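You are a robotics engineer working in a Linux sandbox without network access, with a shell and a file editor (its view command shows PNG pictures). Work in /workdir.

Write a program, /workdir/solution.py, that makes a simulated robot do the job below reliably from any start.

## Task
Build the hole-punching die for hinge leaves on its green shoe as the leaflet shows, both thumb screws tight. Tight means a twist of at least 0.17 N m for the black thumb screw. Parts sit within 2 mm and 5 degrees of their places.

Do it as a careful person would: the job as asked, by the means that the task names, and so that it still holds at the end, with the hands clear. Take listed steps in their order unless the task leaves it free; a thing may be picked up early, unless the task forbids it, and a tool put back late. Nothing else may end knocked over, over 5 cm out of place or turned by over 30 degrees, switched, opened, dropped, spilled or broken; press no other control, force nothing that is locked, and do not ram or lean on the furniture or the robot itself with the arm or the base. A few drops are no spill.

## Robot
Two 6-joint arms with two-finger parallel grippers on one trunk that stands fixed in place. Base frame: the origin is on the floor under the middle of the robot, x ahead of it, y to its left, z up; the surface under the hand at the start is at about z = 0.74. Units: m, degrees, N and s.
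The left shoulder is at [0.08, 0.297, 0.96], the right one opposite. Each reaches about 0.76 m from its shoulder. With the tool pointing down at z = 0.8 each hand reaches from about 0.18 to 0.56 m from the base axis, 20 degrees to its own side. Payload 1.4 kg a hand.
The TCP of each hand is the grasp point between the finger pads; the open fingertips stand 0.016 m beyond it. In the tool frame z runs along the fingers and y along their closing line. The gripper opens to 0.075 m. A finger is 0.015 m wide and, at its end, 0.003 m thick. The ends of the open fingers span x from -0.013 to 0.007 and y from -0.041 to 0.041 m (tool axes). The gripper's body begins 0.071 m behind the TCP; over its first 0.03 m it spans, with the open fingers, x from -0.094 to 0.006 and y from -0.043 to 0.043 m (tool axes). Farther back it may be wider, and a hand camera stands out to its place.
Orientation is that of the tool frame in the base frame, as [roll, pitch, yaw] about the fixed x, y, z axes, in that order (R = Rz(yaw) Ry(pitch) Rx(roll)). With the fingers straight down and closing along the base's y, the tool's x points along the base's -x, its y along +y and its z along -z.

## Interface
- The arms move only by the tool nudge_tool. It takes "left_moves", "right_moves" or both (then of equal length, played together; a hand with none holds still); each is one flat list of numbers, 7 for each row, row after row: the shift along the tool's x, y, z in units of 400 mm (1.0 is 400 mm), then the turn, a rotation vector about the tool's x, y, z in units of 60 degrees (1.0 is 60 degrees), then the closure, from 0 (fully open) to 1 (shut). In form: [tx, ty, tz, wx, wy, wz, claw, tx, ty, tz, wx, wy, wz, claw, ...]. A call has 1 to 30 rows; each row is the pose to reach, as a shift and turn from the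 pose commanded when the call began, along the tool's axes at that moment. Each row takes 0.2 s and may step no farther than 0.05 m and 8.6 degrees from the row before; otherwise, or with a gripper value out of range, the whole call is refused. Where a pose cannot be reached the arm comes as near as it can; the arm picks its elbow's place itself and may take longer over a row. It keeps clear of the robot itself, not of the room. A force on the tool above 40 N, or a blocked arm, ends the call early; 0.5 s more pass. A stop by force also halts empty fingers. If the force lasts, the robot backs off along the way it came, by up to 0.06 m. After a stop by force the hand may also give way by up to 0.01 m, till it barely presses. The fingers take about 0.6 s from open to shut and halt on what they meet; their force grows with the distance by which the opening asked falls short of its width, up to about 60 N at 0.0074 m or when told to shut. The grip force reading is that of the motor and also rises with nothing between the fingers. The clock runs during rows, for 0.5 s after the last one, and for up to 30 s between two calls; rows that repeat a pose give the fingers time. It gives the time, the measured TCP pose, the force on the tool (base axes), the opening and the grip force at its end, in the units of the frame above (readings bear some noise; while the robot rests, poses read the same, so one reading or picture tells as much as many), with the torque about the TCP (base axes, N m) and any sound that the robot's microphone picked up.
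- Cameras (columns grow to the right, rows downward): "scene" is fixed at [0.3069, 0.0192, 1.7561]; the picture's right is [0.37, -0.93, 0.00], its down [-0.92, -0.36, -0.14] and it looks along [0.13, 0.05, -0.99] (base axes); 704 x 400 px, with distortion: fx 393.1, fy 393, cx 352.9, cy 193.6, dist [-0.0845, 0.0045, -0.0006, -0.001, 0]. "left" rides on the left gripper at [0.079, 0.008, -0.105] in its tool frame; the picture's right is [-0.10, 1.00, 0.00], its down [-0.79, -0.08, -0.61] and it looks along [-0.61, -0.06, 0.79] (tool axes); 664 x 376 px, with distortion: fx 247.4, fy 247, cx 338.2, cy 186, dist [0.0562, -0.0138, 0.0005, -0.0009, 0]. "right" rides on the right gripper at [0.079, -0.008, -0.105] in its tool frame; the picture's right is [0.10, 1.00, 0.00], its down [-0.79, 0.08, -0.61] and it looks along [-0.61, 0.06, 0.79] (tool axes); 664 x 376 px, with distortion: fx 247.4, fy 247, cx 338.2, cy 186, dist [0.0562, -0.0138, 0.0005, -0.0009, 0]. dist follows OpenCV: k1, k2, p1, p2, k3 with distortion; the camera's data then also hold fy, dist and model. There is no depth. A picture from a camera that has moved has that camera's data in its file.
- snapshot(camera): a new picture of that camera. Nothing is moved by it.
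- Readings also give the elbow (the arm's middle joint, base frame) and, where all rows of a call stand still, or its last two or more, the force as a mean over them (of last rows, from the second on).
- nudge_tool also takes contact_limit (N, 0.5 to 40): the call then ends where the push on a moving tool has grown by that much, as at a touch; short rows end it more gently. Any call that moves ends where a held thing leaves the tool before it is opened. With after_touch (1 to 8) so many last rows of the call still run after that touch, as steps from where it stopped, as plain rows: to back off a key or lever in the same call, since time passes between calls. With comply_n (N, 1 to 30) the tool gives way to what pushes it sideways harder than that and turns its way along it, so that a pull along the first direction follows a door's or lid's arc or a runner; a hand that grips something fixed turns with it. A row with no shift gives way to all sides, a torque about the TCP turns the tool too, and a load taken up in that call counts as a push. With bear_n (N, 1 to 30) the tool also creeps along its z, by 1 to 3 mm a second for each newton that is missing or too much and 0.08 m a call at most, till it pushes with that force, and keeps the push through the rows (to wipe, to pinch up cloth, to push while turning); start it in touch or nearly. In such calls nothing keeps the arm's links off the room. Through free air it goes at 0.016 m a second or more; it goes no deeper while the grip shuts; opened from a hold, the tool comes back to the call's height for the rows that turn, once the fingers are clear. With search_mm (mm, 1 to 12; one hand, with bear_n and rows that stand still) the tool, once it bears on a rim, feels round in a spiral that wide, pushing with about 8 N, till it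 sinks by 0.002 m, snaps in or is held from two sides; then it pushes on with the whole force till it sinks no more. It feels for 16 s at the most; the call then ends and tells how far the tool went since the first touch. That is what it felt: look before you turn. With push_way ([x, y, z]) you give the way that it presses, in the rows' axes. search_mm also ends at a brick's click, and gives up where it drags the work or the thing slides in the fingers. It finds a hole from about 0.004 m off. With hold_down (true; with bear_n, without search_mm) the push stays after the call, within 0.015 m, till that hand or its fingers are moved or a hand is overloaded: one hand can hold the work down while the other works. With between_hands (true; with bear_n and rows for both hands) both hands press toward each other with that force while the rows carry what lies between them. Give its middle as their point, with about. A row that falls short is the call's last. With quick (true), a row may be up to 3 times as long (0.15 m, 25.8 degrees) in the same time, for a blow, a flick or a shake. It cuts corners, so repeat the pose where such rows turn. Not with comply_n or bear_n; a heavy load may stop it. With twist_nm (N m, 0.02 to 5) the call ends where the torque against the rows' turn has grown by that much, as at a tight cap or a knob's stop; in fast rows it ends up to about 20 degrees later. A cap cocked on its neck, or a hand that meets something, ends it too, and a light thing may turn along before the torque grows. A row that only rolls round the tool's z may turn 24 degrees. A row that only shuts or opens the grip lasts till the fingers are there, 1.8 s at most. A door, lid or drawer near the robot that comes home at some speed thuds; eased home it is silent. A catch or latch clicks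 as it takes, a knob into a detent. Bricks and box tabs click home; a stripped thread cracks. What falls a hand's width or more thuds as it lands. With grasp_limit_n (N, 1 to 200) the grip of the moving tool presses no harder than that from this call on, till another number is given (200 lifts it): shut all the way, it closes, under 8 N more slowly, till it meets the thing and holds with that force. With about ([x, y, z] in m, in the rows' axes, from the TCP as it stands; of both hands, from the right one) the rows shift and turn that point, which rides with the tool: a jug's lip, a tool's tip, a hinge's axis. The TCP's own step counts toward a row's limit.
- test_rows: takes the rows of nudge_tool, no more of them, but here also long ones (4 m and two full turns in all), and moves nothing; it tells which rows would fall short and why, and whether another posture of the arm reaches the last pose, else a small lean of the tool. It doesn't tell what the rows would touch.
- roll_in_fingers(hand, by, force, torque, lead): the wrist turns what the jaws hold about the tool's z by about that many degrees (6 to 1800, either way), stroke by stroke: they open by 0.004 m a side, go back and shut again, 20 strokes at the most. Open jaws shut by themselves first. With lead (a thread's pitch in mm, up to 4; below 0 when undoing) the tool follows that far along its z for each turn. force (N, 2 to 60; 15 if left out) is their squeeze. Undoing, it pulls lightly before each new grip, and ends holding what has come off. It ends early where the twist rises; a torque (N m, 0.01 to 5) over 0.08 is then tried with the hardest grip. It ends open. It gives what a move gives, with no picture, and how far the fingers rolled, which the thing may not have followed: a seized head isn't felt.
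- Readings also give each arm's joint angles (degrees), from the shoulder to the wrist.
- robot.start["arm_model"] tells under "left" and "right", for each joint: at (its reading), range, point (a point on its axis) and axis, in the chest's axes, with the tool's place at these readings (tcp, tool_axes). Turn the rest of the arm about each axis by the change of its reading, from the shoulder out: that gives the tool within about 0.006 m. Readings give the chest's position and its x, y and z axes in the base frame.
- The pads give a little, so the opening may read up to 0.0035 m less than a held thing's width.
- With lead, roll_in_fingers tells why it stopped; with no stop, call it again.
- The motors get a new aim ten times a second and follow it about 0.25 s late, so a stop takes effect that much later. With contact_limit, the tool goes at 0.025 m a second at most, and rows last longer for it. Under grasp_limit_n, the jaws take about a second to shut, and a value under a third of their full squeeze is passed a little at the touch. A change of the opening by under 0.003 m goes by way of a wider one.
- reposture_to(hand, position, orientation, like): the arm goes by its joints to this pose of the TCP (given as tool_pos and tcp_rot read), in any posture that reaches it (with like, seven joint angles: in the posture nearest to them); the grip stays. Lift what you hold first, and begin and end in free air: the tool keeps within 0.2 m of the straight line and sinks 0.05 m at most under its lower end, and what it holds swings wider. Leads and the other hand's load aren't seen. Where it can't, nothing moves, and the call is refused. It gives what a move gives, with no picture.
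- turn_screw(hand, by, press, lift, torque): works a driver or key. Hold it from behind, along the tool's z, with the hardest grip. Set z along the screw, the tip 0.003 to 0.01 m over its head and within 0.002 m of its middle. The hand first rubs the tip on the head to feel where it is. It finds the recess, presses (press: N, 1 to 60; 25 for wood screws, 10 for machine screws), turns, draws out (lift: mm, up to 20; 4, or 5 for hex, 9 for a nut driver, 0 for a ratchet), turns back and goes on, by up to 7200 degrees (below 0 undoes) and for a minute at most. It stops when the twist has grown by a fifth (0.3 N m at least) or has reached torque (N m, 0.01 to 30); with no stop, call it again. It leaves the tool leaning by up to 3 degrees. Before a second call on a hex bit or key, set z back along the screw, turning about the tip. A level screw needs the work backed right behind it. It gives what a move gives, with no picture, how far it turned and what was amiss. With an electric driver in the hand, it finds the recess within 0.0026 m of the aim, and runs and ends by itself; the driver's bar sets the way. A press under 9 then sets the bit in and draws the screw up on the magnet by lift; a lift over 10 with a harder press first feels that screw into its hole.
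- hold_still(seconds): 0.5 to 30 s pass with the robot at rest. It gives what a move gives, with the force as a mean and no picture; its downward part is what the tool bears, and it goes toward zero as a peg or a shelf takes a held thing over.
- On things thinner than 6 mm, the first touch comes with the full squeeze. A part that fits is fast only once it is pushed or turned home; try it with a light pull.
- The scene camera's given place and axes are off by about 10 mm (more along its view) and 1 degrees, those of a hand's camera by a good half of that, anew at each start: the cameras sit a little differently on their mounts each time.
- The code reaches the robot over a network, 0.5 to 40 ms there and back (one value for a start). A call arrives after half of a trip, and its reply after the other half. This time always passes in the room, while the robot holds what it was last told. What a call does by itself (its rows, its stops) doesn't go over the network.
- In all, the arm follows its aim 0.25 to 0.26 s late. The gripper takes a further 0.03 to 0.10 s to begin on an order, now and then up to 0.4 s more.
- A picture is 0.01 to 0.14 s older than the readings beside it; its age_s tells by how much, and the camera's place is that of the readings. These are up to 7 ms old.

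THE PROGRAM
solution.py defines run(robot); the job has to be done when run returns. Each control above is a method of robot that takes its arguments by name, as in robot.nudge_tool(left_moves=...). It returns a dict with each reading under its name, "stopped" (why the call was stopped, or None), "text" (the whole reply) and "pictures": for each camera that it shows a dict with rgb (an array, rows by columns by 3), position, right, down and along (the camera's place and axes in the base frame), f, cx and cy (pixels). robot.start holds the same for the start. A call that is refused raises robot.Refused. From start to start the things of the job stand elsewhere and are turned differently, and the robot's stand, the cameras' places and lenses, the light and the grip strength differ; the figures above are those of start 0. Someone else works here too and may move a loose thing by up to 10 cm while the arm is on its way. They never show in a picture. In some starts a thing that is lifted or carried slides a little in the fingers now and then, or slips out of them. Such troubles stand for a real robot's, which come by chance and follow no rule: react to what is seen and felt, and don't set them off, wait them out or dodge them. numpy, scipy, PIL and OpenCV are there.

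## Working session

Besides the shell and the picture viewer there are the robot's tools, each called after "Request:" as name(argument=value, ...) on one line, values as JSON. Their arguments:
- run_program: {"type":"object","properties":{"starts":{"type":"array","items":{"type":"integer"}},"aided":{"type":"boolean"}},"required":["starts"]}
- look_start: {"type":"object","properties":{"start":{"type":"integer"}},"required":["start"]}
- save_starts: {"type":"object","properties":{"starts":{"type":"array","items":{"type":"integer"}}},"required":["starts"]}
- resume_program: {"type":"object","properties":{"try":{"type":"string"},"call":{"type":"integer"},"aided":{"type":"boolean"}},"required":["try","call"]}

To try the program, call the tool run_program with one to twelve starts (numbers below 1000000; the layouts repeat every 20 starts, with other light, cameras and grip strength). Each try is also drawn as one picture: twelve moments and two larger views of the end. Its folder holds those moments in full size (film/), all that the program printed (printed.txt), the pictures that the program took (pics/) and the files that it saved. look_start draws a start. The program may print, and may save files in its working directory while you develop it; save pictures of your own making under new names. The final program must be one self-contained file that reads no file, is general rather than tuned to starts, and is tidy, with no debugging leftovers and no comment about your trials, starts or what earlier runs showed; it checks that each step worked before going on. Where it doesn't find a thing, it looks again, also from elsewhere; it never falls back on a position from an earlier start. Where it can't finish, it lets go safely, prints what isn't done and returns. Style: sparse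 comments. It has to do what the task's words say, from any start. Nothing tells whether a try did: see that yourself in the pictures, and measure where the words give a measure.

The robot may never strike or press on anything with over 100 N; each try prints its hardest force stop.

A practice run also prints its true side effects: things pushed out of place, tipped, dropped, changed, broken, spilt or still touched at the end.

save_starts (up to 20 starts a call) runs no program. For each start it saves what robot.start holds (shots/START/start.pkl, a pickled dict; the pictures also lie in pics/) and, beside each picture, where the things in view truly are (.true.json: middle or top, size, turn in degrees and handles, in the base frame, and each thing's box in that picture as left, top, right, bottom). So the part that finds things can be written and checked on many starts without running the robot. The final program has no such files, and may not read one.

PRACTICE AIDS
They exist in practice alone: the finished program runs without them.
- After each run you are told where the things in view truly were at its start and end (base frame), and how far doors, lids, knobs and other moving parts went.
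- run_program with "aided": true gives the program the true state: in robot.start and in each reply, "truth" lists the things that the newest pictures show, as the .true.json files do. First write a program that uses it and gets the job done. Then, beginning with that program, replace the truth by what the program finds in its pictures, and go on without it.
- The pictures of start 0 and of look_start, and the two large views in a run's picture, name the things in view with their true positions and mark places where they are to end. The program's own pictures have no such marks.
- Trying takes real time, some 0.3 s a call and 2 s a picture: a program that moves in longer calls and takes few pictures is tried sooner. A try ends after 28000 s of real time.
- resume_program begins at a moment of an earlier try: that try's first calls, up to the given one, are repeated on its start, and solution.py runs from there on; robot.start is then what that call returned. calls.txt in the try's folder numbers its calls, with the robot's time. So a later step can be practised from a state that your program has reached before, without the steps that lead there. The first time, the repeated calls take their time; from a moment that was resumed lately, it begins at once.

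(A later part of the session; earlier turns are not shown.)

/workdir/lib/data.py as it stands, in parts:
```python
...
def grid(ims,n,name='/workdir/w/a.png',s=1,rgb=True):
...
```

View /workdir/w/a.png

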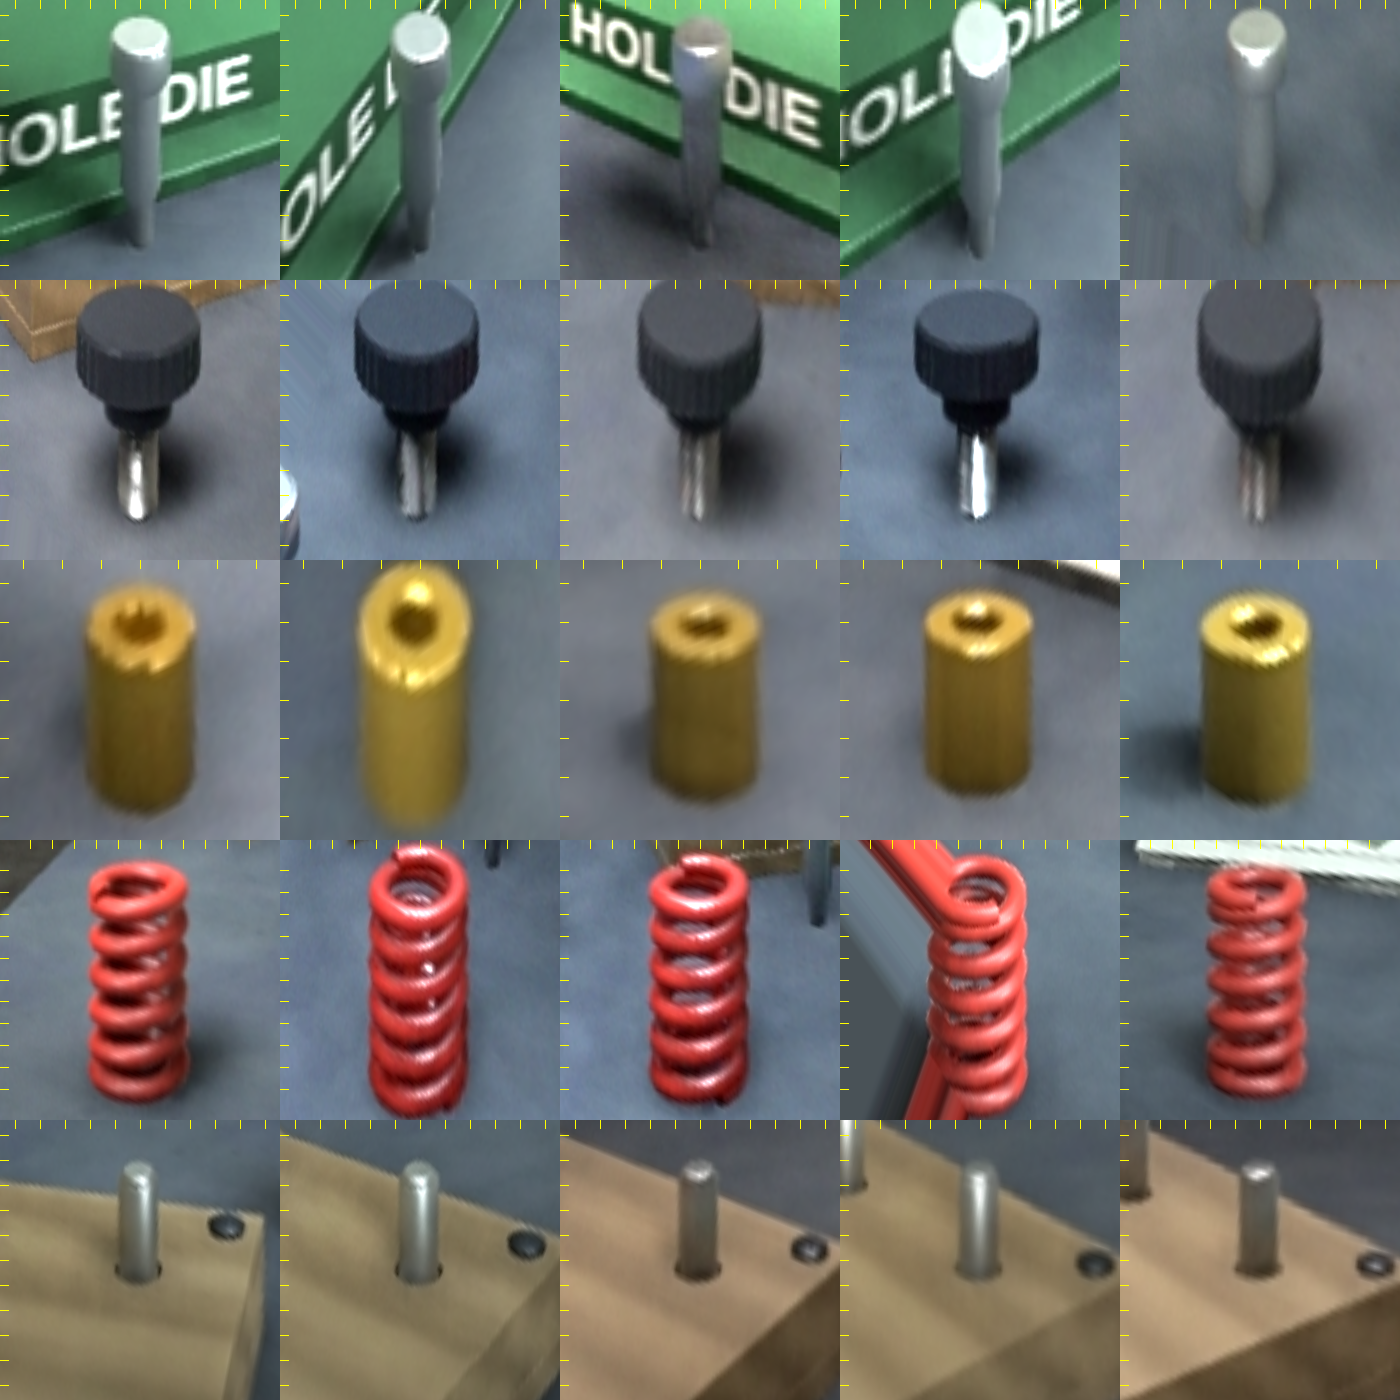

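```bash
cd /workdir; ls; wc -l lib/*.py w/*.py; ls runs
```

```text
lib
pics
runs
shots
solution.py
start0
w
   27 lib/data.py
   36 lib/dev.py
   34 lib/kin.py
   13 lib/plot.py
   51 lib/vis.py
   10 w/err.py
   29 w/err2.py
   52 w/finger.py
   45 w/finger2.py
   20 w/kin0.py
   64 w/shoe.py
   27 w/t.py
  408 total
002_start1
003_start0
004_start0
005_start0
005_start13
005_start4
006_start0
006_start7
007_start0
007_start1
007_start2
```

```bash
cd /workdir; cat lib/kin.py lib/dev.py lib/data.py lib/vis.py
```

```text
import numpy as np
from scipy.spatial.transform import Rotation as Rot
SIDE={'left':1,'right':-1}
LO=np.array([-148,-88,2,-88,2,-118.]); HI=np.array([173,118,175,88,178,118.])
def rv(v): return Rot.from_rotvec(v).as_matrix()
def chain(side):
    s=SIDE[side]
    P=np.array([[.06,.3*s,.96],[.08,.3*s,.96],[.08,.3*s,1.224],[.02,.3*s,1.469],[.02,.3*s,1.543],[.02,.3*s,1.543]])
    A=np.array([[0,0,-s],[0,1,0],[0,1,0],[0,1,0],[-s,0,0],[0,1,0.]])
    R=np.array([[1,0,0],[0,0,-s],[0,s,0.]])
    return P,A,np.array([.064,.1337*s,1.543]),R
def fk(side,q,full=False):
    P,A,t,R0=chain(side); R=np.eye(3); p=np.zeros(3); Ps=[];As=[]
    for i in range(6):
        Ps.append(R@P[i]+p); As.append(R@A[i])
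        r=rv(A[i]*np.radians(q[i])); p=p+R@(P[i]-r@P[i]); R=R@r
    if full: return R@t+p,R@R0,np.array(Ps),np.array(As)
    return R@t+p,R@R0
def ik(side,p,R):
    s=SIDE[side]
    W=p-.044*R[:,0]-.1663*R[:,2]-[.06,.3*s,.96]
    a=np.arctan2(W[1],W[0]); e=np.array([np.cos(a),np.sin(a),0]); n=np.array([-e[1],e[0],0]); z=R[:,2]
    q5=np.arccos(np.clip(-s*z@n,-1,1)); phi=np.arctan2(z@e,z[2])%(2*np.pi)
    r=W@e-.02-.074*np.sin(phi); h=W[2]-.074*np.cos(phi)
    l1,l2=.264,np.hypot(.06,.245); d=np.hypot(r,h); c=(d*d-l1*l1-l2*l2)/(2*l1*l2)
    if abs(c)>1: return None
    b=np.arccos(c); q2=np.arctan2(r,h)-np.arctan2(l2*np.sin(b),l1+l2*np.cos(b)); q3=b+np.arctan2(.06,.245)
    x0=np.cos(phi)*e-np.sin(phi)*np.array([0,0,1.])
    q6=np.arctan2(np.cross(x0,R[:,0])@z,x0@R[:,0])*-s
    return np.degrees([-s*a,q2,q3,phi-q2-q3,q5,q6])
def pose(head,tilt):
    return rv([0,0,np.radians(head)])@rv([0,-np.radians(tilt),0])@np.diag([-1.,1,-1])
def ok(q,m=2,elbow=25):
    return q is not None and np.all(q>LO+m) and np.all(q<HI-m) and q[2]>elbow
import pickle, time, numpy as np
from kin import *
np.set_printoptions(precision=4,suppress=True,linewidth=170)
class Log:
    def __init__(s,robot):
        s.r=robot; s.log=[('start',{},robot.start)]; s.start=robot.start; s.Refused=robot.Refused
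    def __getattr__(s,n):
        def f(**k):
            r=getattr(s.r,n)(**k); s.log.append((n,k,r)); return r
        return f
    def note(s,**k): s.log.append(('note',k,{}))
    def save(s): pickle.dump(s.log,open('log.pkl','wb'))
class Arm:
    def __init__(s,robot,side):
        s.r=robot; s.side=side; s.read(robot.start); s.cp,s.cR=s.p.copy(),s.R.copy(); s.claw=0
    def read(s,r):
        s.last=r; s.p=np.array(r[s.side+'_tool_pos']); s.R=Rot.from_euler('xyz',r[s.side+'_tcp_rot'],degrees=True).as_matrix()
        s.q=np.delete(r[s.side+'_joint angles'],2); s.w=r[s.side+'_grip_width']; s.f=np.array(r[s.side+'_wrist_force'])
    def rows(s,poses,claw=None,**k):
        if claw is not None: s.claw=claw
        for i in range(0,len(poses),30):
            m=[]
            for p,R in poses[i:i+30]:
                m+=list(s.cR.T@(p-s.cp)/.4)+list(Rot.from_matrix(s.cR.T@R).as_rotvec(degrees=True)/60)+[s.claw]
            r=s.r.nudge_tool(**{s.side+'_moves':[float(x) for x in m]},**k); s.read(r); s.cp,s.cR=np.array(p),R
            if r['stopped']: print('STOPPED',r['stopped']); break
        return r
    def line(s,p,R,step=.04,ang=7,p0=None,R0=None):
        p0=s.cp if p0 is None else p0; R0=s.cR if R0 is None else R0
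        p=np.array(p); w=Rot.from_matrix(R0.T@R).as_rotvec(); n=max(1,int(np.ceil(max(np.linalg.norm(p-p0)/step,np.degrees(np.linalg.norm(w))/ang))))
        return [(p0+(p-p0)*k/n,R0@rv(w*k/n)) for k in range(1,n+1)]
    def go(s,p,R,hold=2,step=.04,**k):
        assert ok(ik(s.side,np.array(p),R),0,16),(p,ik(s.side,np.array(p),R))
        L=s.line(p,R,step); return s.rows(L+[L[-1]]*hold,**k)
    def cq(s): return ik(s.side,s.cp,s.cR)
    def snap(s,cam=None): return s.r.snapshot(camera=cam or s.side)
import pickle, numpy as np, cv2
from kin import *
np.set_printoptions(precision=4,suppress=True,linewidth=170)
def shots(run):
    log=pickle.load(open(f'/workdir/runs/{run}/log.pkl','rb')); out=[]; last=None; note={}
    for n,k,r in log:
        if n=='note': note=k; continue
        if 'left_tool_pos' in r: last=r
        if n=='snapshot':
            c=k['camera']; d=dict(cam=c,pic=r['pictures'][c],truth=r.get('truth'),note=note,last=last)
            if c!='scene':
                d.update(p=np.array(last[c+'_tool_pos']),R=Rot.from_euler('xyz',last[c+'_tcp_rot'],degrees=True).as_matrix(),q=np.delete(last[c+'_joint angles'],2),w=last[c+'_grip_width'],f=np.array(last[c+'_wrist_force']))
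            out.append(d)
    return out
def grid(ims,n,name='/workdir/w/a.png',s=1,rgb=True):
    ims=[np.ascontiguousarray(i) for i in ims]
    ims=[np.dstack([i]*3) if i.ndim==2 else i for i in ims]
    h=max(i.shape[0] for i in ims); w=max(i.shape[1] for i in ims)
    ims=[np.pad(i,((0,h-i.shape[0]),(0,w-i.shape[1]),(0,0))) for i in ims]
    while len(ims)%n: ims.append(np.zeros_like(ims[0]))
    g=np.vstack([np.hstack(ims[i:i+n]) for i in range(0,len(ims),n)])
    if s!=1: g=cv2.resize(g,None,fx=s,fy=s,interpolation=cv2.INTER_CUBIC if s>1 else cv2.INTER_AREA)
    cv2.imwrite(name,g[...,::-1] if rgb else g)
def getq(r,side='left'):
    q=np.delete(r[side+'_joint angles'],2); p,R,P,A=fk(side,q,True); J=np.vstack([np.cross(A,p-P).T,A.T])*np.pi/180
    e=np.r_[r[side+'_tool_pos']-p,Rot.from_matrix(Rot.from_euler('xyz',r[side+'_tcp_rot'],degrees=True).as_matrix()@R.T).as_rotvec()]; w=1/np.array([1e-4]*3+[.001]*3)
    return q+np.linalg.solve((J.T*w**2)@J+np.eye(6)/.04**2,(J.T*w**2)@e),J*180/np.pi
import numpy as np, cv2
from kin import *
class View:
    def __init__(s,pic):
        s.rgb=pic['rgb']; s.img=s.rgb.astype(np.float32); s.p=np.array(pic['position'],float)
        u,_,v=np.linalg.svd(np.array([pic['right'],pic['down'],pic['along']]).T); s.R=u@v
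        s.f=np.array([pic['f'],pic['fy']]); s.c=np.array([pic['cx'],pic['cy']]); s.d=np.array(pic['dist']); s.h,s.w=s.rgb.shape[:2]
    def cam(s,C):
        z=np.maximum(C[...,2],1e-3); x=C[...,0]/z; y=C[...,1]/z; r=np.minimum(x*x+y*y,3.); k1,k2,p1,p2,k3=s.d
        return np.stack([x*k+2*p1*x*y+p2*(r+2*x*x),y*k+p1*(r+2*y*y)+2*p2*x*y],-1)*s.f+s.c
    def proj(s,X): return s.cam((np.asarray(X)-s.p)@s.R)
    def ray(s,uv):
        K=np.array([[s.f[0],0,s.c[0]],[0,s.f[1],s.c[1]],[0,0,1]])
        n=cv2.undistortPointsIter(np.asarray(uv,float).reshape(-1,1,2),K,s.d,None,None,(3,20,1e-9)).reshape(-1,2)
        return np.c_[n,np.ones(len(n))]@s.R.T
    def plane(s,uv,z):
        d=s.ray(uv); return s.p+d*((z-s.p[2])/d[:,2])[:,None]
    def sample(s,uv,img=None):
        uv=uv.astype(np.float32); return cv2.remap(s.img if img is None else img,uv[...,0],uv[...,1],cv2.INTER_LINEAR,borderMode=cv2.BORDER_REPLICATE)
    def move(s,d,pivot):
        r=rv(d[3:]); s.p=r@(s.p-pivot)+pivot+d[:3]; s.R=r@s.R
def search(v,uv,n,rad,pol):
    k=np.arange(-2*rad-2,2*rad+3)*.5; t=n[:,::-1]*[1,-1]
    P=uv[:,None]+n[:,None]*k[None,:,None]
    I=(v.sample(P)*2+v.sample(P+t[:,None]*.8)+v.sample(P-t[:,None]*.8))/4
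    G=I[:,2:]-I[:,:-2]; g=np.linalg.norm(G,axis=2); g=np.where(pol[:,None]*G.sum(2)>=0,g,0); k=k[1:-1]
    pk=(g[:,1:-1]>=g[:,:-2])&(g[:,1:-1]>g[:,2:])
    sc=np.sqrt(g[:,1:-1])*pk*np.exp(-.5*(k[1:-1]/(.7*rad))**2); j=sc.argmax(1)+1; i=np.arange(len(j))
    a,b,c=g[i,j-1],g[i,j],g[i,j+1]
    return k[j]+.25*(a-c)/np.minimum(a-2*b+c,-1e-6), b*(sc.max(1)>0)
def seg(a,b,n):
    a,b=np.array(a,float),np.array(b,float); t=(np.arange(n)+.5)/n
    return a+(b-a)*t[:,None],np.tile((b-a)/np.linalg.norm(b-a),(n,1))
def circ(x,y,z,r,n):
    a=np.arange(n)*2*np.pi/n
    return np.c_[x+r*np.cos(a),y+r*np.sin(a),np.full(n,z)],np.c_[-np.sin(a),np.cos(a),0*a]
def rect(hx,hy,z,nx,ny):
    c=[(hx,-hy,z),(hx,hy,z),(-hx,hy,z),(-hx,-hy,z)]
    o=[seg(c[i],c[(i+1)%4],(ny,nx)[i%2]) for i in range(4)]
    return np.vstack([a for a,b in o]),np.vstack([b for a,b in o])
def inbox(eye,X,lo,hi):
    d=X-eye; d=np.where(abs(d)<1e-9,1e-9,d); a=(np.array(lo)-eye)/d; b=(np.array(hi)-eye)/d
    t0=np.minimum(a,b).max(1); t1=np.maximum(a,b).min(1); return (t0<t1)&(t0<1-.001/np.linalg.norm(d,axis=1))&(t1>0)
def normals(v,X,T):
    uv=v.proj(X); t=v.proj(X+T*1e-4)-uv; t/=np.linalg.norm(t,axis=1)[:,None]+1e-12
    return uv,t[:,::-1]*[-1,1]
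def draw(v,uv,s=1,col=(255,0,255),im=None):
    im=cv2.resize(v.rgb,None,fx=s,fy=s,interpolation=cv2.INTER_CUBIC) if im is None else im
    for u in (uv+.5)*s-.5: cv2.circle(im,(int(u[0]*16),int(u[1]*16)),12,col,-1,cv2.LINE_AA,4)
    return im
```

View /workdir/start0/pics/000_scene.png

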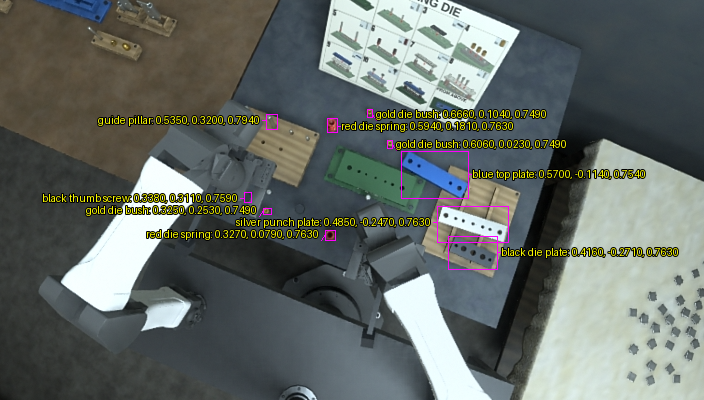

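```bash
cd /workdir; ls runs/004_start0 runs/004_start0/pics | head -50; ls runs/003_start0/pics | head -30; cat w/finger2.py w/err2.py w/shoe.py; cat shots/0/pics/*scene*.true.json | head -c 2500
```

```text
runs/004_start0:
calls.txt
film
film.png
log.pkl
pics
printed.txt
solution.py

runs/004_start0/pics:
000_left.json
000_left.png
000_right.json
000_right.png
000_scene.json
000_scene.png
080_left.json
080_left.png
082_left.json
082_left.png
084_left.json
084_left.png
087_left.json
087_left.png
089_left.json
089_left.png
091_left.json
091_left.png
000_left.json
000_left.png
000_right.json
000_right.png
000_scene.json
000_scene.png
002_left.json
002_left.png
007_left.json
007_left.png
import sys; sys.path.insert(0,'/workdir/lib'); sys.path.insert(0,'/workdir/w')
from finger import *
from scipy.sparse import lil_matrix
def verts(m):
    return np.array([[m[0],m[12],-.04],[m[1],m[12]/2,-.015],[m[2],0,.016],[m[13],0,.016],[.006,.0003,.016],[.006,m[3],.016],[m[4],m[5],m[6]],[m[7],m[8],-.045]])+[0,m[9],0]
def outline(m,w):
    V=verts(m); X=[];T=[]
    for s in (1,-1):
        W=(V+[0,w/2,0])*[1,s,1]
        for i,n in ((0,8),(1,10),(2,4),(4,2),(5,10),(6,14)):
            x,t=seg(W[i],W[i+1],n); X.append(x); T.append(t)
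    return np.vstack(X),np.vstack(T)
m=np.array([-.045,-.028,-.0057,.003,.006,.0075,-.011,.006,.020,0,0,0,0,.0045])
cams=[]
for run in ('005_start0','005_start4','005_start13'):
    S=shots(run)
    for side in SIDE:
        s=[x for x in S if x['cam']==side]; pic=dict(s[0]['pic']); pic['rgb']=np.mean([x['pic']['rgb'] for x in s[6:]],0)
        cams.append((side,[(View(pic),s[6]['w'])]+[(View(x['pic']),x['w']) for x in s[1:4]]))
for i in range(20):
    if i in (0,4,13): continue
    s=pickle.load(open(f'shots/{i}/start.pkl','rb'))
    for side in SIDE: cams.append((side,[(View(s['pictures'][side]),s[side+'_grip_width'])]))
def setc(v,side,d): v.p,v.R=nominal(side); v.move(d,v.p)
N=len(cams); D=np.zeros((N,6))
for c,(side,vs) in enumerate(cams):
    v,w=vs[0]; best=[]
    for dz in (-.008,-.004,0,.004,.008):
        d=np.r_[nominal(side)[1][:,2]*dz,0,0,0]; setc(v,side,d); X,T=outline(m,w); k=X[:,2]>-.015; sh=coarse(v,*normals(v,X[k],T[k]),30); d[:3]+=-v.R@np.r_[sh/247*.135,0]
        setc(v,side,d); uv,n=normals(v,X[k],T[k]); best.append((np.minimum(search(v,uv,n,1,np.zeros(len(n)))[1],15).mean(),d))
    D[c]=max(best,key=lambda b:b[0])[1]
for it,rad in enumerate((8,6,5,4,3,3,2,2,2,2)):
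    A=[];b=[]; st=[]
    for c,(side,vs) in enumerate(cams):
        for j,(v,w) in enumerate(vs):
            setc(v,side,D[c]); X,T=outline(m,w); uv,n=normals(v,X,T); o,g=search(v,uv,n,rad,np.zeros(len(n)))
            W=np.sqrt((g>6)/(1+(o/(rad/6))**2))*(3 if len(vs)>1 else 1)/.4
            J=np.zeros((len(X),14+6*N))
            for i in range(14): J[:,i]=((v.proj(outline(m+np.eye(14)[i]*1e-5,w)[0])-uv)*n).sum(1)/1e-5
            for i in range(6): setc(v,side,D[c]+np.eye(6)[i]*1e-5); J[:,14+6*c+i]=((v.proj(X)-uv)*n).sum(1)/1e-5
            A.append(J*W[:,None]); b.append(o*W); st.append(np.median(abs(o)))
    s=np.r_[np.full(14,.002 if it>1 else 1e-5),np.tile([.004]*3+[.007]*3,N)]
    A.append(np.diag(1/s)); b.append(np.r_[np.zeros(14),-D.ravel()]/s)
    x=np.linalg.lstsq(np.vstack(A),np.concatenate(b),rcond=None)[0]; m=m+x[:14]; D+=x[14:].reshape(N,6); print(rad,np.median(st),np.max(st))
print(verts(m)*1000); E=np.c_[D[:,:3]*1000,np.degrees(D[:,3:])]; print(E[:6],E.mean(0),E.std(0),abs(E).max(0)); print(np.round(st,2))
import os; os.environ['OMP_NUM_THREADS']='1'
import sys; sys.path.insert(0,'/workdir/lib'); sys.path.insert(0,'/workdir/w')
from finger import *
D=pickle.load(open('w/campose.pkl','rb'))
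def grav(side,q):
    p,R,P,A=fk(side,q,True); com=[(P[1]+P[2])/2,(P[2]+P[3])/2,(P[3]+P[4])/2,P[4]+.02*R[:,2],P[4]+.08*R[:,2]]; M=[1.47,.98,.47,.4,.7]
    return np.array([sum(A[j]@np.cross(com[k]-P[j],[0,0,-9.8*M[k]]) for k in range(max(j-1,0),5)) for j in range(6)])
for variant in ('off','off+grav','off+grav+back','off+grav+back+geo'):
  print(variant)
  for run in ('005_start0','005_start4','005_start13'):
   for side in SIDE:
    d=[x for x in D if x['run']==run and x['side']==side]; last=None; A_=[];b_=[];W=[];C_=[]
    for x in d:
        r=x['R']@x['R0'].T; p=r@(x['x']['p']-x['p0'])+x['p']; q0=ik(side,x['x']['p'],x['x']['R']); sg=np.sign(q0-last) if last is not None else 0*q0; last=q0
        if x['qual']<.8: continue
        t,R,P,A=fk(side,q0,True); J=np.vstack([np.cross(A,t-P).T,A.T]); e=np.r_[p-t,Rot.from_matrix(r).as_rotvec()]
        tau=grav(side,q0); Z=np.zeros((3,3)); arm=t-np.array([.5,0,.76])
        sh=np.vstack([np.c_[np.eye(3),np.cross([0,0,1],arm)],np.c_[Z,[0,0,1]]])
        mount=np.block([[R,Z],[Z,R]])
        F=np.c_[J,J*tau*('grav' in variant),J*sg*('back' in variant),mount,sh]
        A_.append(F); b_.append(e); C=x['C']+np.diag([.0002]*3+[.0005]*3)**2; W.append(np.linalg.cholesky(np.linalg.inv(C)).T)
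    s=np.r_[[.03]*6,[.01]*6,[.01]*6,[.001]*3,[.006]*3,[.002,.002,.0002,.002]]
    if 'geo' in variant: s[18:21]=.01; s[24:]=.01
    Aw=np.vstack([w@a for w,a in zip(W,A_)]+[np.diag(1/s)]); bw=np.concatenate([w@b for w,b in zip(W,b_)]+[0*s]); th=np.linalg.lstsq(Aw,bw,rcond=None)[0]
    res=np.array([b-a@th for a,b in zip(A_,b_)])
    print(run[4:],side[0],'chi',np.round(np.median(abs(Aw@th-bw))*1.48,2),'mm',np.round(np.median(abs(res[:,:3]),0)*1480,2),end=' ')
    if 'back' in variant: print('off',np.round(np.degrees(th[:6]),1),'g',np.round(np.degrees(th[7:11]),2),'b',np.round(np.degrees(th[12:18]),2),'m',np.round(th[18:21]*1000,1),'s',np.round(th[24:27]*1000,1))
    else: print()
print(tau)
import sys; sys.path.insert(0,'/workdir/lib'); sys.path.insert(0,'/workdir/w')
from finger import *
MOUNT={('005_start0','left'):[1.5854,-6.8972,4.0301],('005_start0','right'):[-8.9082,-0.5145,3.5816],('005_start4','left'):[-2.8,0,-1.3],('005_start4','right'):[-4.1738,-2.2534,3.527],('005_start13','left'):[0.7466,-6.176,3.3002],('005_start13','right'):[7.36,3.6782,-10.9262]}
def model(m):
    a,b,c,ra,rb,rc,hx,hy,fx,fy,z,zf=m
    o=[circ(0,y,z,r,n) for y,r,n in [(-a,ra,20),(-b,rb,14),(-c,rc,10),(0,rc,10),(c,rc,10),(b,rb,14),(a,ra,20)]]
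    pol=np.r_[np.ones(98),np.zeros(200+100)]
    o+=[rect(hx,hy,z,14,36),rect(fx,fy,zf,14,36),rect(hx,hy,zf,14,36)]
    return np.vstack([x for x,t in o]),np.vstack([t for x,t in o]),pol
def fmask(v,side,mt):
    w=View.__new__(View); w.__dict__.update(v.__dict__); w.p,w.R=nominal(side); w.p=w.p+np.array(mt)/1000
    M=np.zeros((v.h,v.w),np.uint8)
    for s in (1,-1):
        P=np.array([[-.07,0,-.06],[-.007,0,.016],[.006,0,.016],[.006,.003,.016],[.006,.008,-.01],[.006,.03,-.06],[.006,.03,-.09],[-.07,0,-.09]])+[0,.0375,0]
        cv2.fillPoly(M,[np.int32(w.proj(P*[1,s,1]))],1)
    M[285:]=1
    return cv2.dilate(M,np.ones((11,11),np.uint8))
def vis(v,X,m,o,M):
    uv=v.proj(X+o); k=(uv[:,0]>4)&(uv[:,0]<v.w-5)&(uv[:,1]>4)&(uv[:,1]<v.h-5); u=uv.astype(int); k&=M[u[:,1].clip(0,v.h-1),u[:,0].clip(0,v.w-1)]==0
    return k&~inbox(v.p-o,X,[-m[6],-m[7],.74],[m[6],m[7],m[10]])
def coarse2(v,uv,n,rad):
    g=cv2.GaussianBlur(v.img,(0,0),1.5); gx=cv2.Sobel(g,-1,1,0)/8; gy=cv2.Sobel(g,-1,0,1)/8
    k=np.arange(-rad,rad+1,2); D=np.stack(np.meshgrid(k,k),-1).reshape(-1,2); best=(0,)
    c=uv.mean(0)
    for a in (-4,-2,0,2,4):
      for sc in (.95,1,1.05):
        r=rv([0,0,np.radians(a)])[:2,:2]*sc; u=(uv-c)@r.T+c
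        P=np.round(u[None]+D[:,None]).astype(int); x=P[...,0].clip(0,v.w-1); y=P[...,1].clip(0,v.h-1)
        e=np.minimum(np.linalg.norm(gx[y,x]*n[:,:1]+gy[y,x]*n[:,1:],axis=2),6).mean(1)
        if e.max()>best[0]: best=(e.max(),u+D[e.argmax()])
    return best[1]
m=np.array([.0726,.0467,.0263,.0065,.0043,.003,.040,.099,.05,.125,.763,.745])
V=[]
for run,o in (('005_start0',[.505,.025,0]),('005_start4',[.555,-.075,0]),('005_start13',[.405,.025,0])):
    S=shots(run); o=np.array(o)
    for side in SIDE:
        for x in [x for x in S if x['cam']==side][6:]:
            v=View(x['pic']); cp,cR=nominal(side); mt=MOUNT[run,side]; v.p=x['p']+x['R']@(cp+np.array(mt)/1000); v.R=x['R']@cR
            v.M=fmask(v,side,mt); v.o=o; v.x=x; v.run=run; v.side=side; v.p0,v.R0=v.p.copy(),v.R.copy(); V.append(v)
def jac(v,X,n,piv):
    uv=v.proj(X); g=np.stack([((v.proj(X+e*1e-5)-uv)*n).sum(1)/1e-5 for e in np.eye(3)],1)
    return g,-np.c_[g,np.cross(X-piv,g)]
sig=np.array([.01]*3+[.07]*3)
for v in V:
    X,T,pol=model(m); k=vis(v,X,m,v.o,v.M); k[298:]=0; X=X[k]+v.o; uv,n=normals(v,X,T[k]); u=coarse2(v,uv,n,36)
    for _ in range(3):
        J=np.vstack([jac(v,X,np.tile(e,(len(X),1)),v.x['p'])[1] for e in np.eye(2)])/30; r=(u-v.proj(X)).T.ravel()/30
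        v.move(np.linalg.solve(J.T@J+np.diag(sig**-2),J.T@r),v.x['p'])
for it,rad in enumerate((8,6,5,4,3,3,3,2,2,2,2)):
    H=np.zeros((12,12)); b=np.zeros(12); keep=[]
    for v in V:
        X,T,pol=model(m); k=vis(v,X,m,v.o,v.M); Xw=X[k]+v.o; uv,n=normals(v,Xw,T[k]); 
        sg=np.sign(((v.proj(Xw+np.cross(T[k],[0,0,1])*1e-4)-uv)*n).sum(1))
        o,g=search(v,uv,n,rad,pol[k]*sg); W=np.sqrt((g>4)/(1+(o/(rad/5))**2))/.5
        G,J=jac(v,Xw,n,v.x['p']); Jm=np.stack([((model(m+e*1e-6)[0]-X)[k]*G).sum(1)/1e-6 for e in np.eye(12)],1)*W[:,None]; J=J*W[:,None]; r=o*W
        Hi=np.linalg.inv(J.T@J+np.diag(sig**-2)); v.q=np.mean((g>4)&(abs(o)<.7)); v.C=Hi; v.uv=uv; v.o_=o
        if v.q>.4: H+=Jm.T@Jm-Jm.T@J@Hi@J.T@Jm; b+=Jm.T@r-Jm.T@J@Hi@J.T@r
        keep.append((Hi@J.T@r,Hi@J.T@Jm))
    s=np.full(12,.002 if it>1 else 1e-6); s[[9,11]]=1e-7; dm=np.linalg.solve(H+np.diag(s**-2),b); m=m+dm
    for v,(a,B) in zip(V,keep): v.move(a-B@dm,v.x['p'])
    print(rad,m*1000,np.median([v.q for v in V]))
print(np.round(sorted(v.q for v in V),2)[:20])
pickle.dump([dict(run=v.run,side=v.side,p=v.p,R=v.R,p0=v.p0,R0=v.R0,C=v.C,qual=v.q,x={k:v.x[k] for k in 'pRqf'}) for v in V],open('w/campose.pkl','wb'))
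grid([draw(v,v.uv,2)[:560,200:1100] for v in (V[3],V[60],V[80],V[130])],2,s=.85)
{"time_s": 0.0, "things": [{"name": "guide pillar", "centre": [0.535, 0.38, 0.794], "size": [0.012, 0.012, 0.092], "yaw": -90.0, "tilt": 0, "foot_top_z": [0.748, 0.84]}, {"name": "dowel", "centre": [0.535, 0.27, 0.766], "size": [0.008, 0.008, 0.036], "yaw": -90.0, "tilt": 0, "foot_top_z": [0.748, 0.784]}, {"name": "red die spring", "centre": [0.327, 0.079, 0.763], "size": [0.023, 0.023, 0.046], "yaw": 47.0, "tilt": 0, "foot_top_z": [0.74, 0.786], "box": [325, 230, 335, 240]}, {"name": "guide pillar", "centre": [0.535, 0.32, 0.794], "size": [0.012, 0.012, 0.092], "yaw": -90.0, "tilt": 0, "foot_top_z": [0.748, 0.84], "box": [266, 114, 277, 129]}, {"name": "dowel", "centre": [0.535, 0.225, 0.766], "size": [0.008, 0.008, 0.036], "yaw": -90.0, "tilt": 0, "foot_top_z": [0.748, 0.784]}, {"name": "red die spring", "centre": [0.594, 0.181, 0.763], "size": [0.023, 0.023, 0.046], "yaw": 21.0, "tilt": 0, "foot_top_z": [0.74, 0.786], "box": [327, 118, 337, 132]}, {"name": "black die plate", "centre": [0.416, -0.271, 0.763], "size": [0.114, 0.04, 0.01], "yaw": -92.0, "tilt": 0, "foot_top_z": [0.758, 0.768], "box": [448, 236, 497, 269]}, {"name": "gold die bush", "centre": [0.325, 0.253, 0.749], "size": [0.014, 0.014, 0.019], "yaw": 68.0, "tilt": 0, "foot_top_z": [0.74, 0.759], "box": [263, 208, 271, 214]}, {"name": "hole punch", "centre": [0.37, 0.261, 0.76], "size": [0.012, 0.012, 0.041], "yaw": 102.0, "tilt": 0, "foot_top_z": [0.74, 0.781]}, {"name": "gold die bush", "centre": [0.606, 0.023, 0.749], "size": [0.014, 0.014, 0.019], "yaw": 16.0, "tilt": 0, "foot_top_z": [0.74, 0.759], "box": [387, 140, 392, 148]}, {"name": "hole punch", "centre": [0.449, 0.025, 0.76], "size": [0.012, 0.012, 0.041], "yaw":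 -137.0, "tilt": 0, "foot_top_z": [0.74, 0.781]}, {"name": "gold die bush", "centre": [0.666, 0.104, 0.749], "size": [0.014, 0.014, 0.019], "yaw": -34.0, "tilt": 0, "foot_top_z": [0.74, 0.759], "box": [367, 109, 372, 117]}, {"name": "hole punch", "centre": [0.375, 0.056, 0.76], "size": [0.012, 0.012, 0.041], "yaw": 165.0, "tilt": 0, "foot_top_z": [0.74, 0.781]}, {"name": "silver punch plate", "centre": [0.485, -0.247, 0.763], "size": [0.174, 0.042, 0.01], "yaw": -86.0, "tilt": 0, "foot_top_z": [0.758, 0.768], "box": [437, 206, 508, 242]}, {"name": "blue top plate", "centre": [0.57, -0.114, 0.754], "size": [0.174, 0.042, 0.015], "yaw": -99.0, "tilt": 2, "foot_top_z": [0.743, 0.765], "box": [401, 151, 468, 198]}, {"name": "black thumb screw", "centre": [0.338, 0.311, 0.759
```

```bash
cd /workdir; export OMP_NUM_THREADS=1; python3 - <<'E'
import sys; sys.path.insert(0,'lib')
from data import *
import glob
f=sorted(glob.glob('runs/004_start0/pics/0[89]*_left.png'))
grid([cv2.imread(x)[...,::-1] for x in f],2)
E
```

```text
(no output)
```

View /workdir/w/a.png

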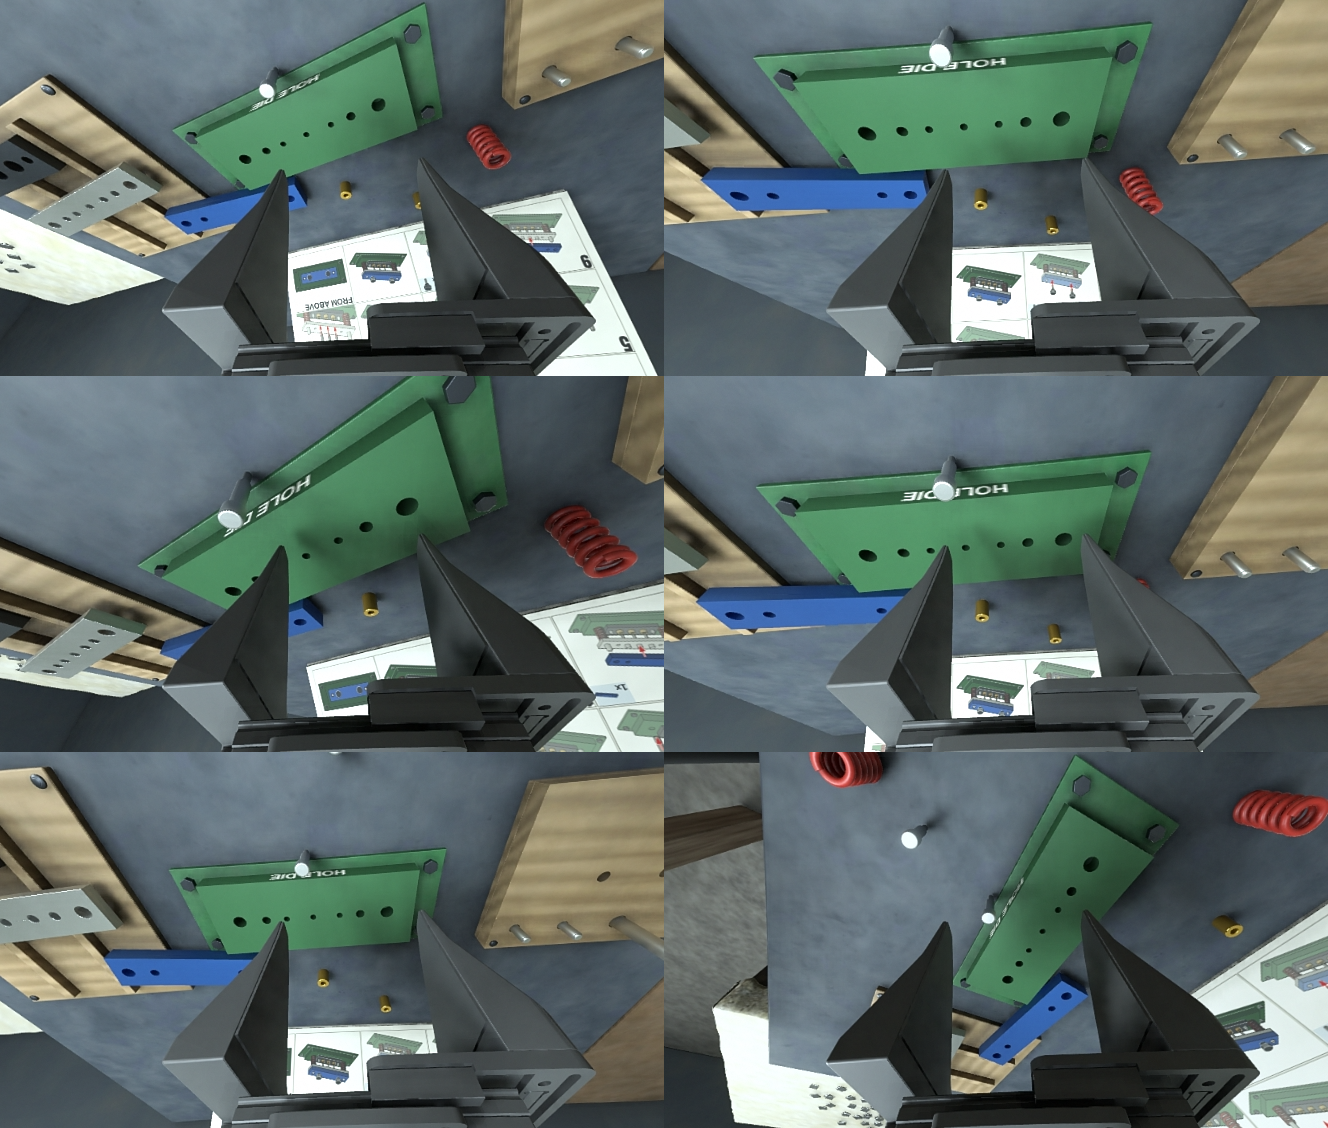

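```bash
cd /workdir; ls w/*.png pics | head -30; export OMP_NUM_THREADS=1; python3 - <<'E'
import sys; sys.path.insert(0,'lib')
from data import *
import glob
f=sorted(glob.glob('runs/003_start0/pics/*_left.png'));print(f)
im=cv2.imread(f[-1])[::-1,::-1,::-1]
grid([im],1,s=2)
E
```

```text
w/a.png
w/leaf.png
w/scenes0.png
w/scenes1.png
w/scenes2.png
w/scenes3.png

pics:
['runs/003_start0/pics/000_left.png', 'runs/003_start0/pics/002_left.png', 'runs/003_start0/pics/007_left.png']
```

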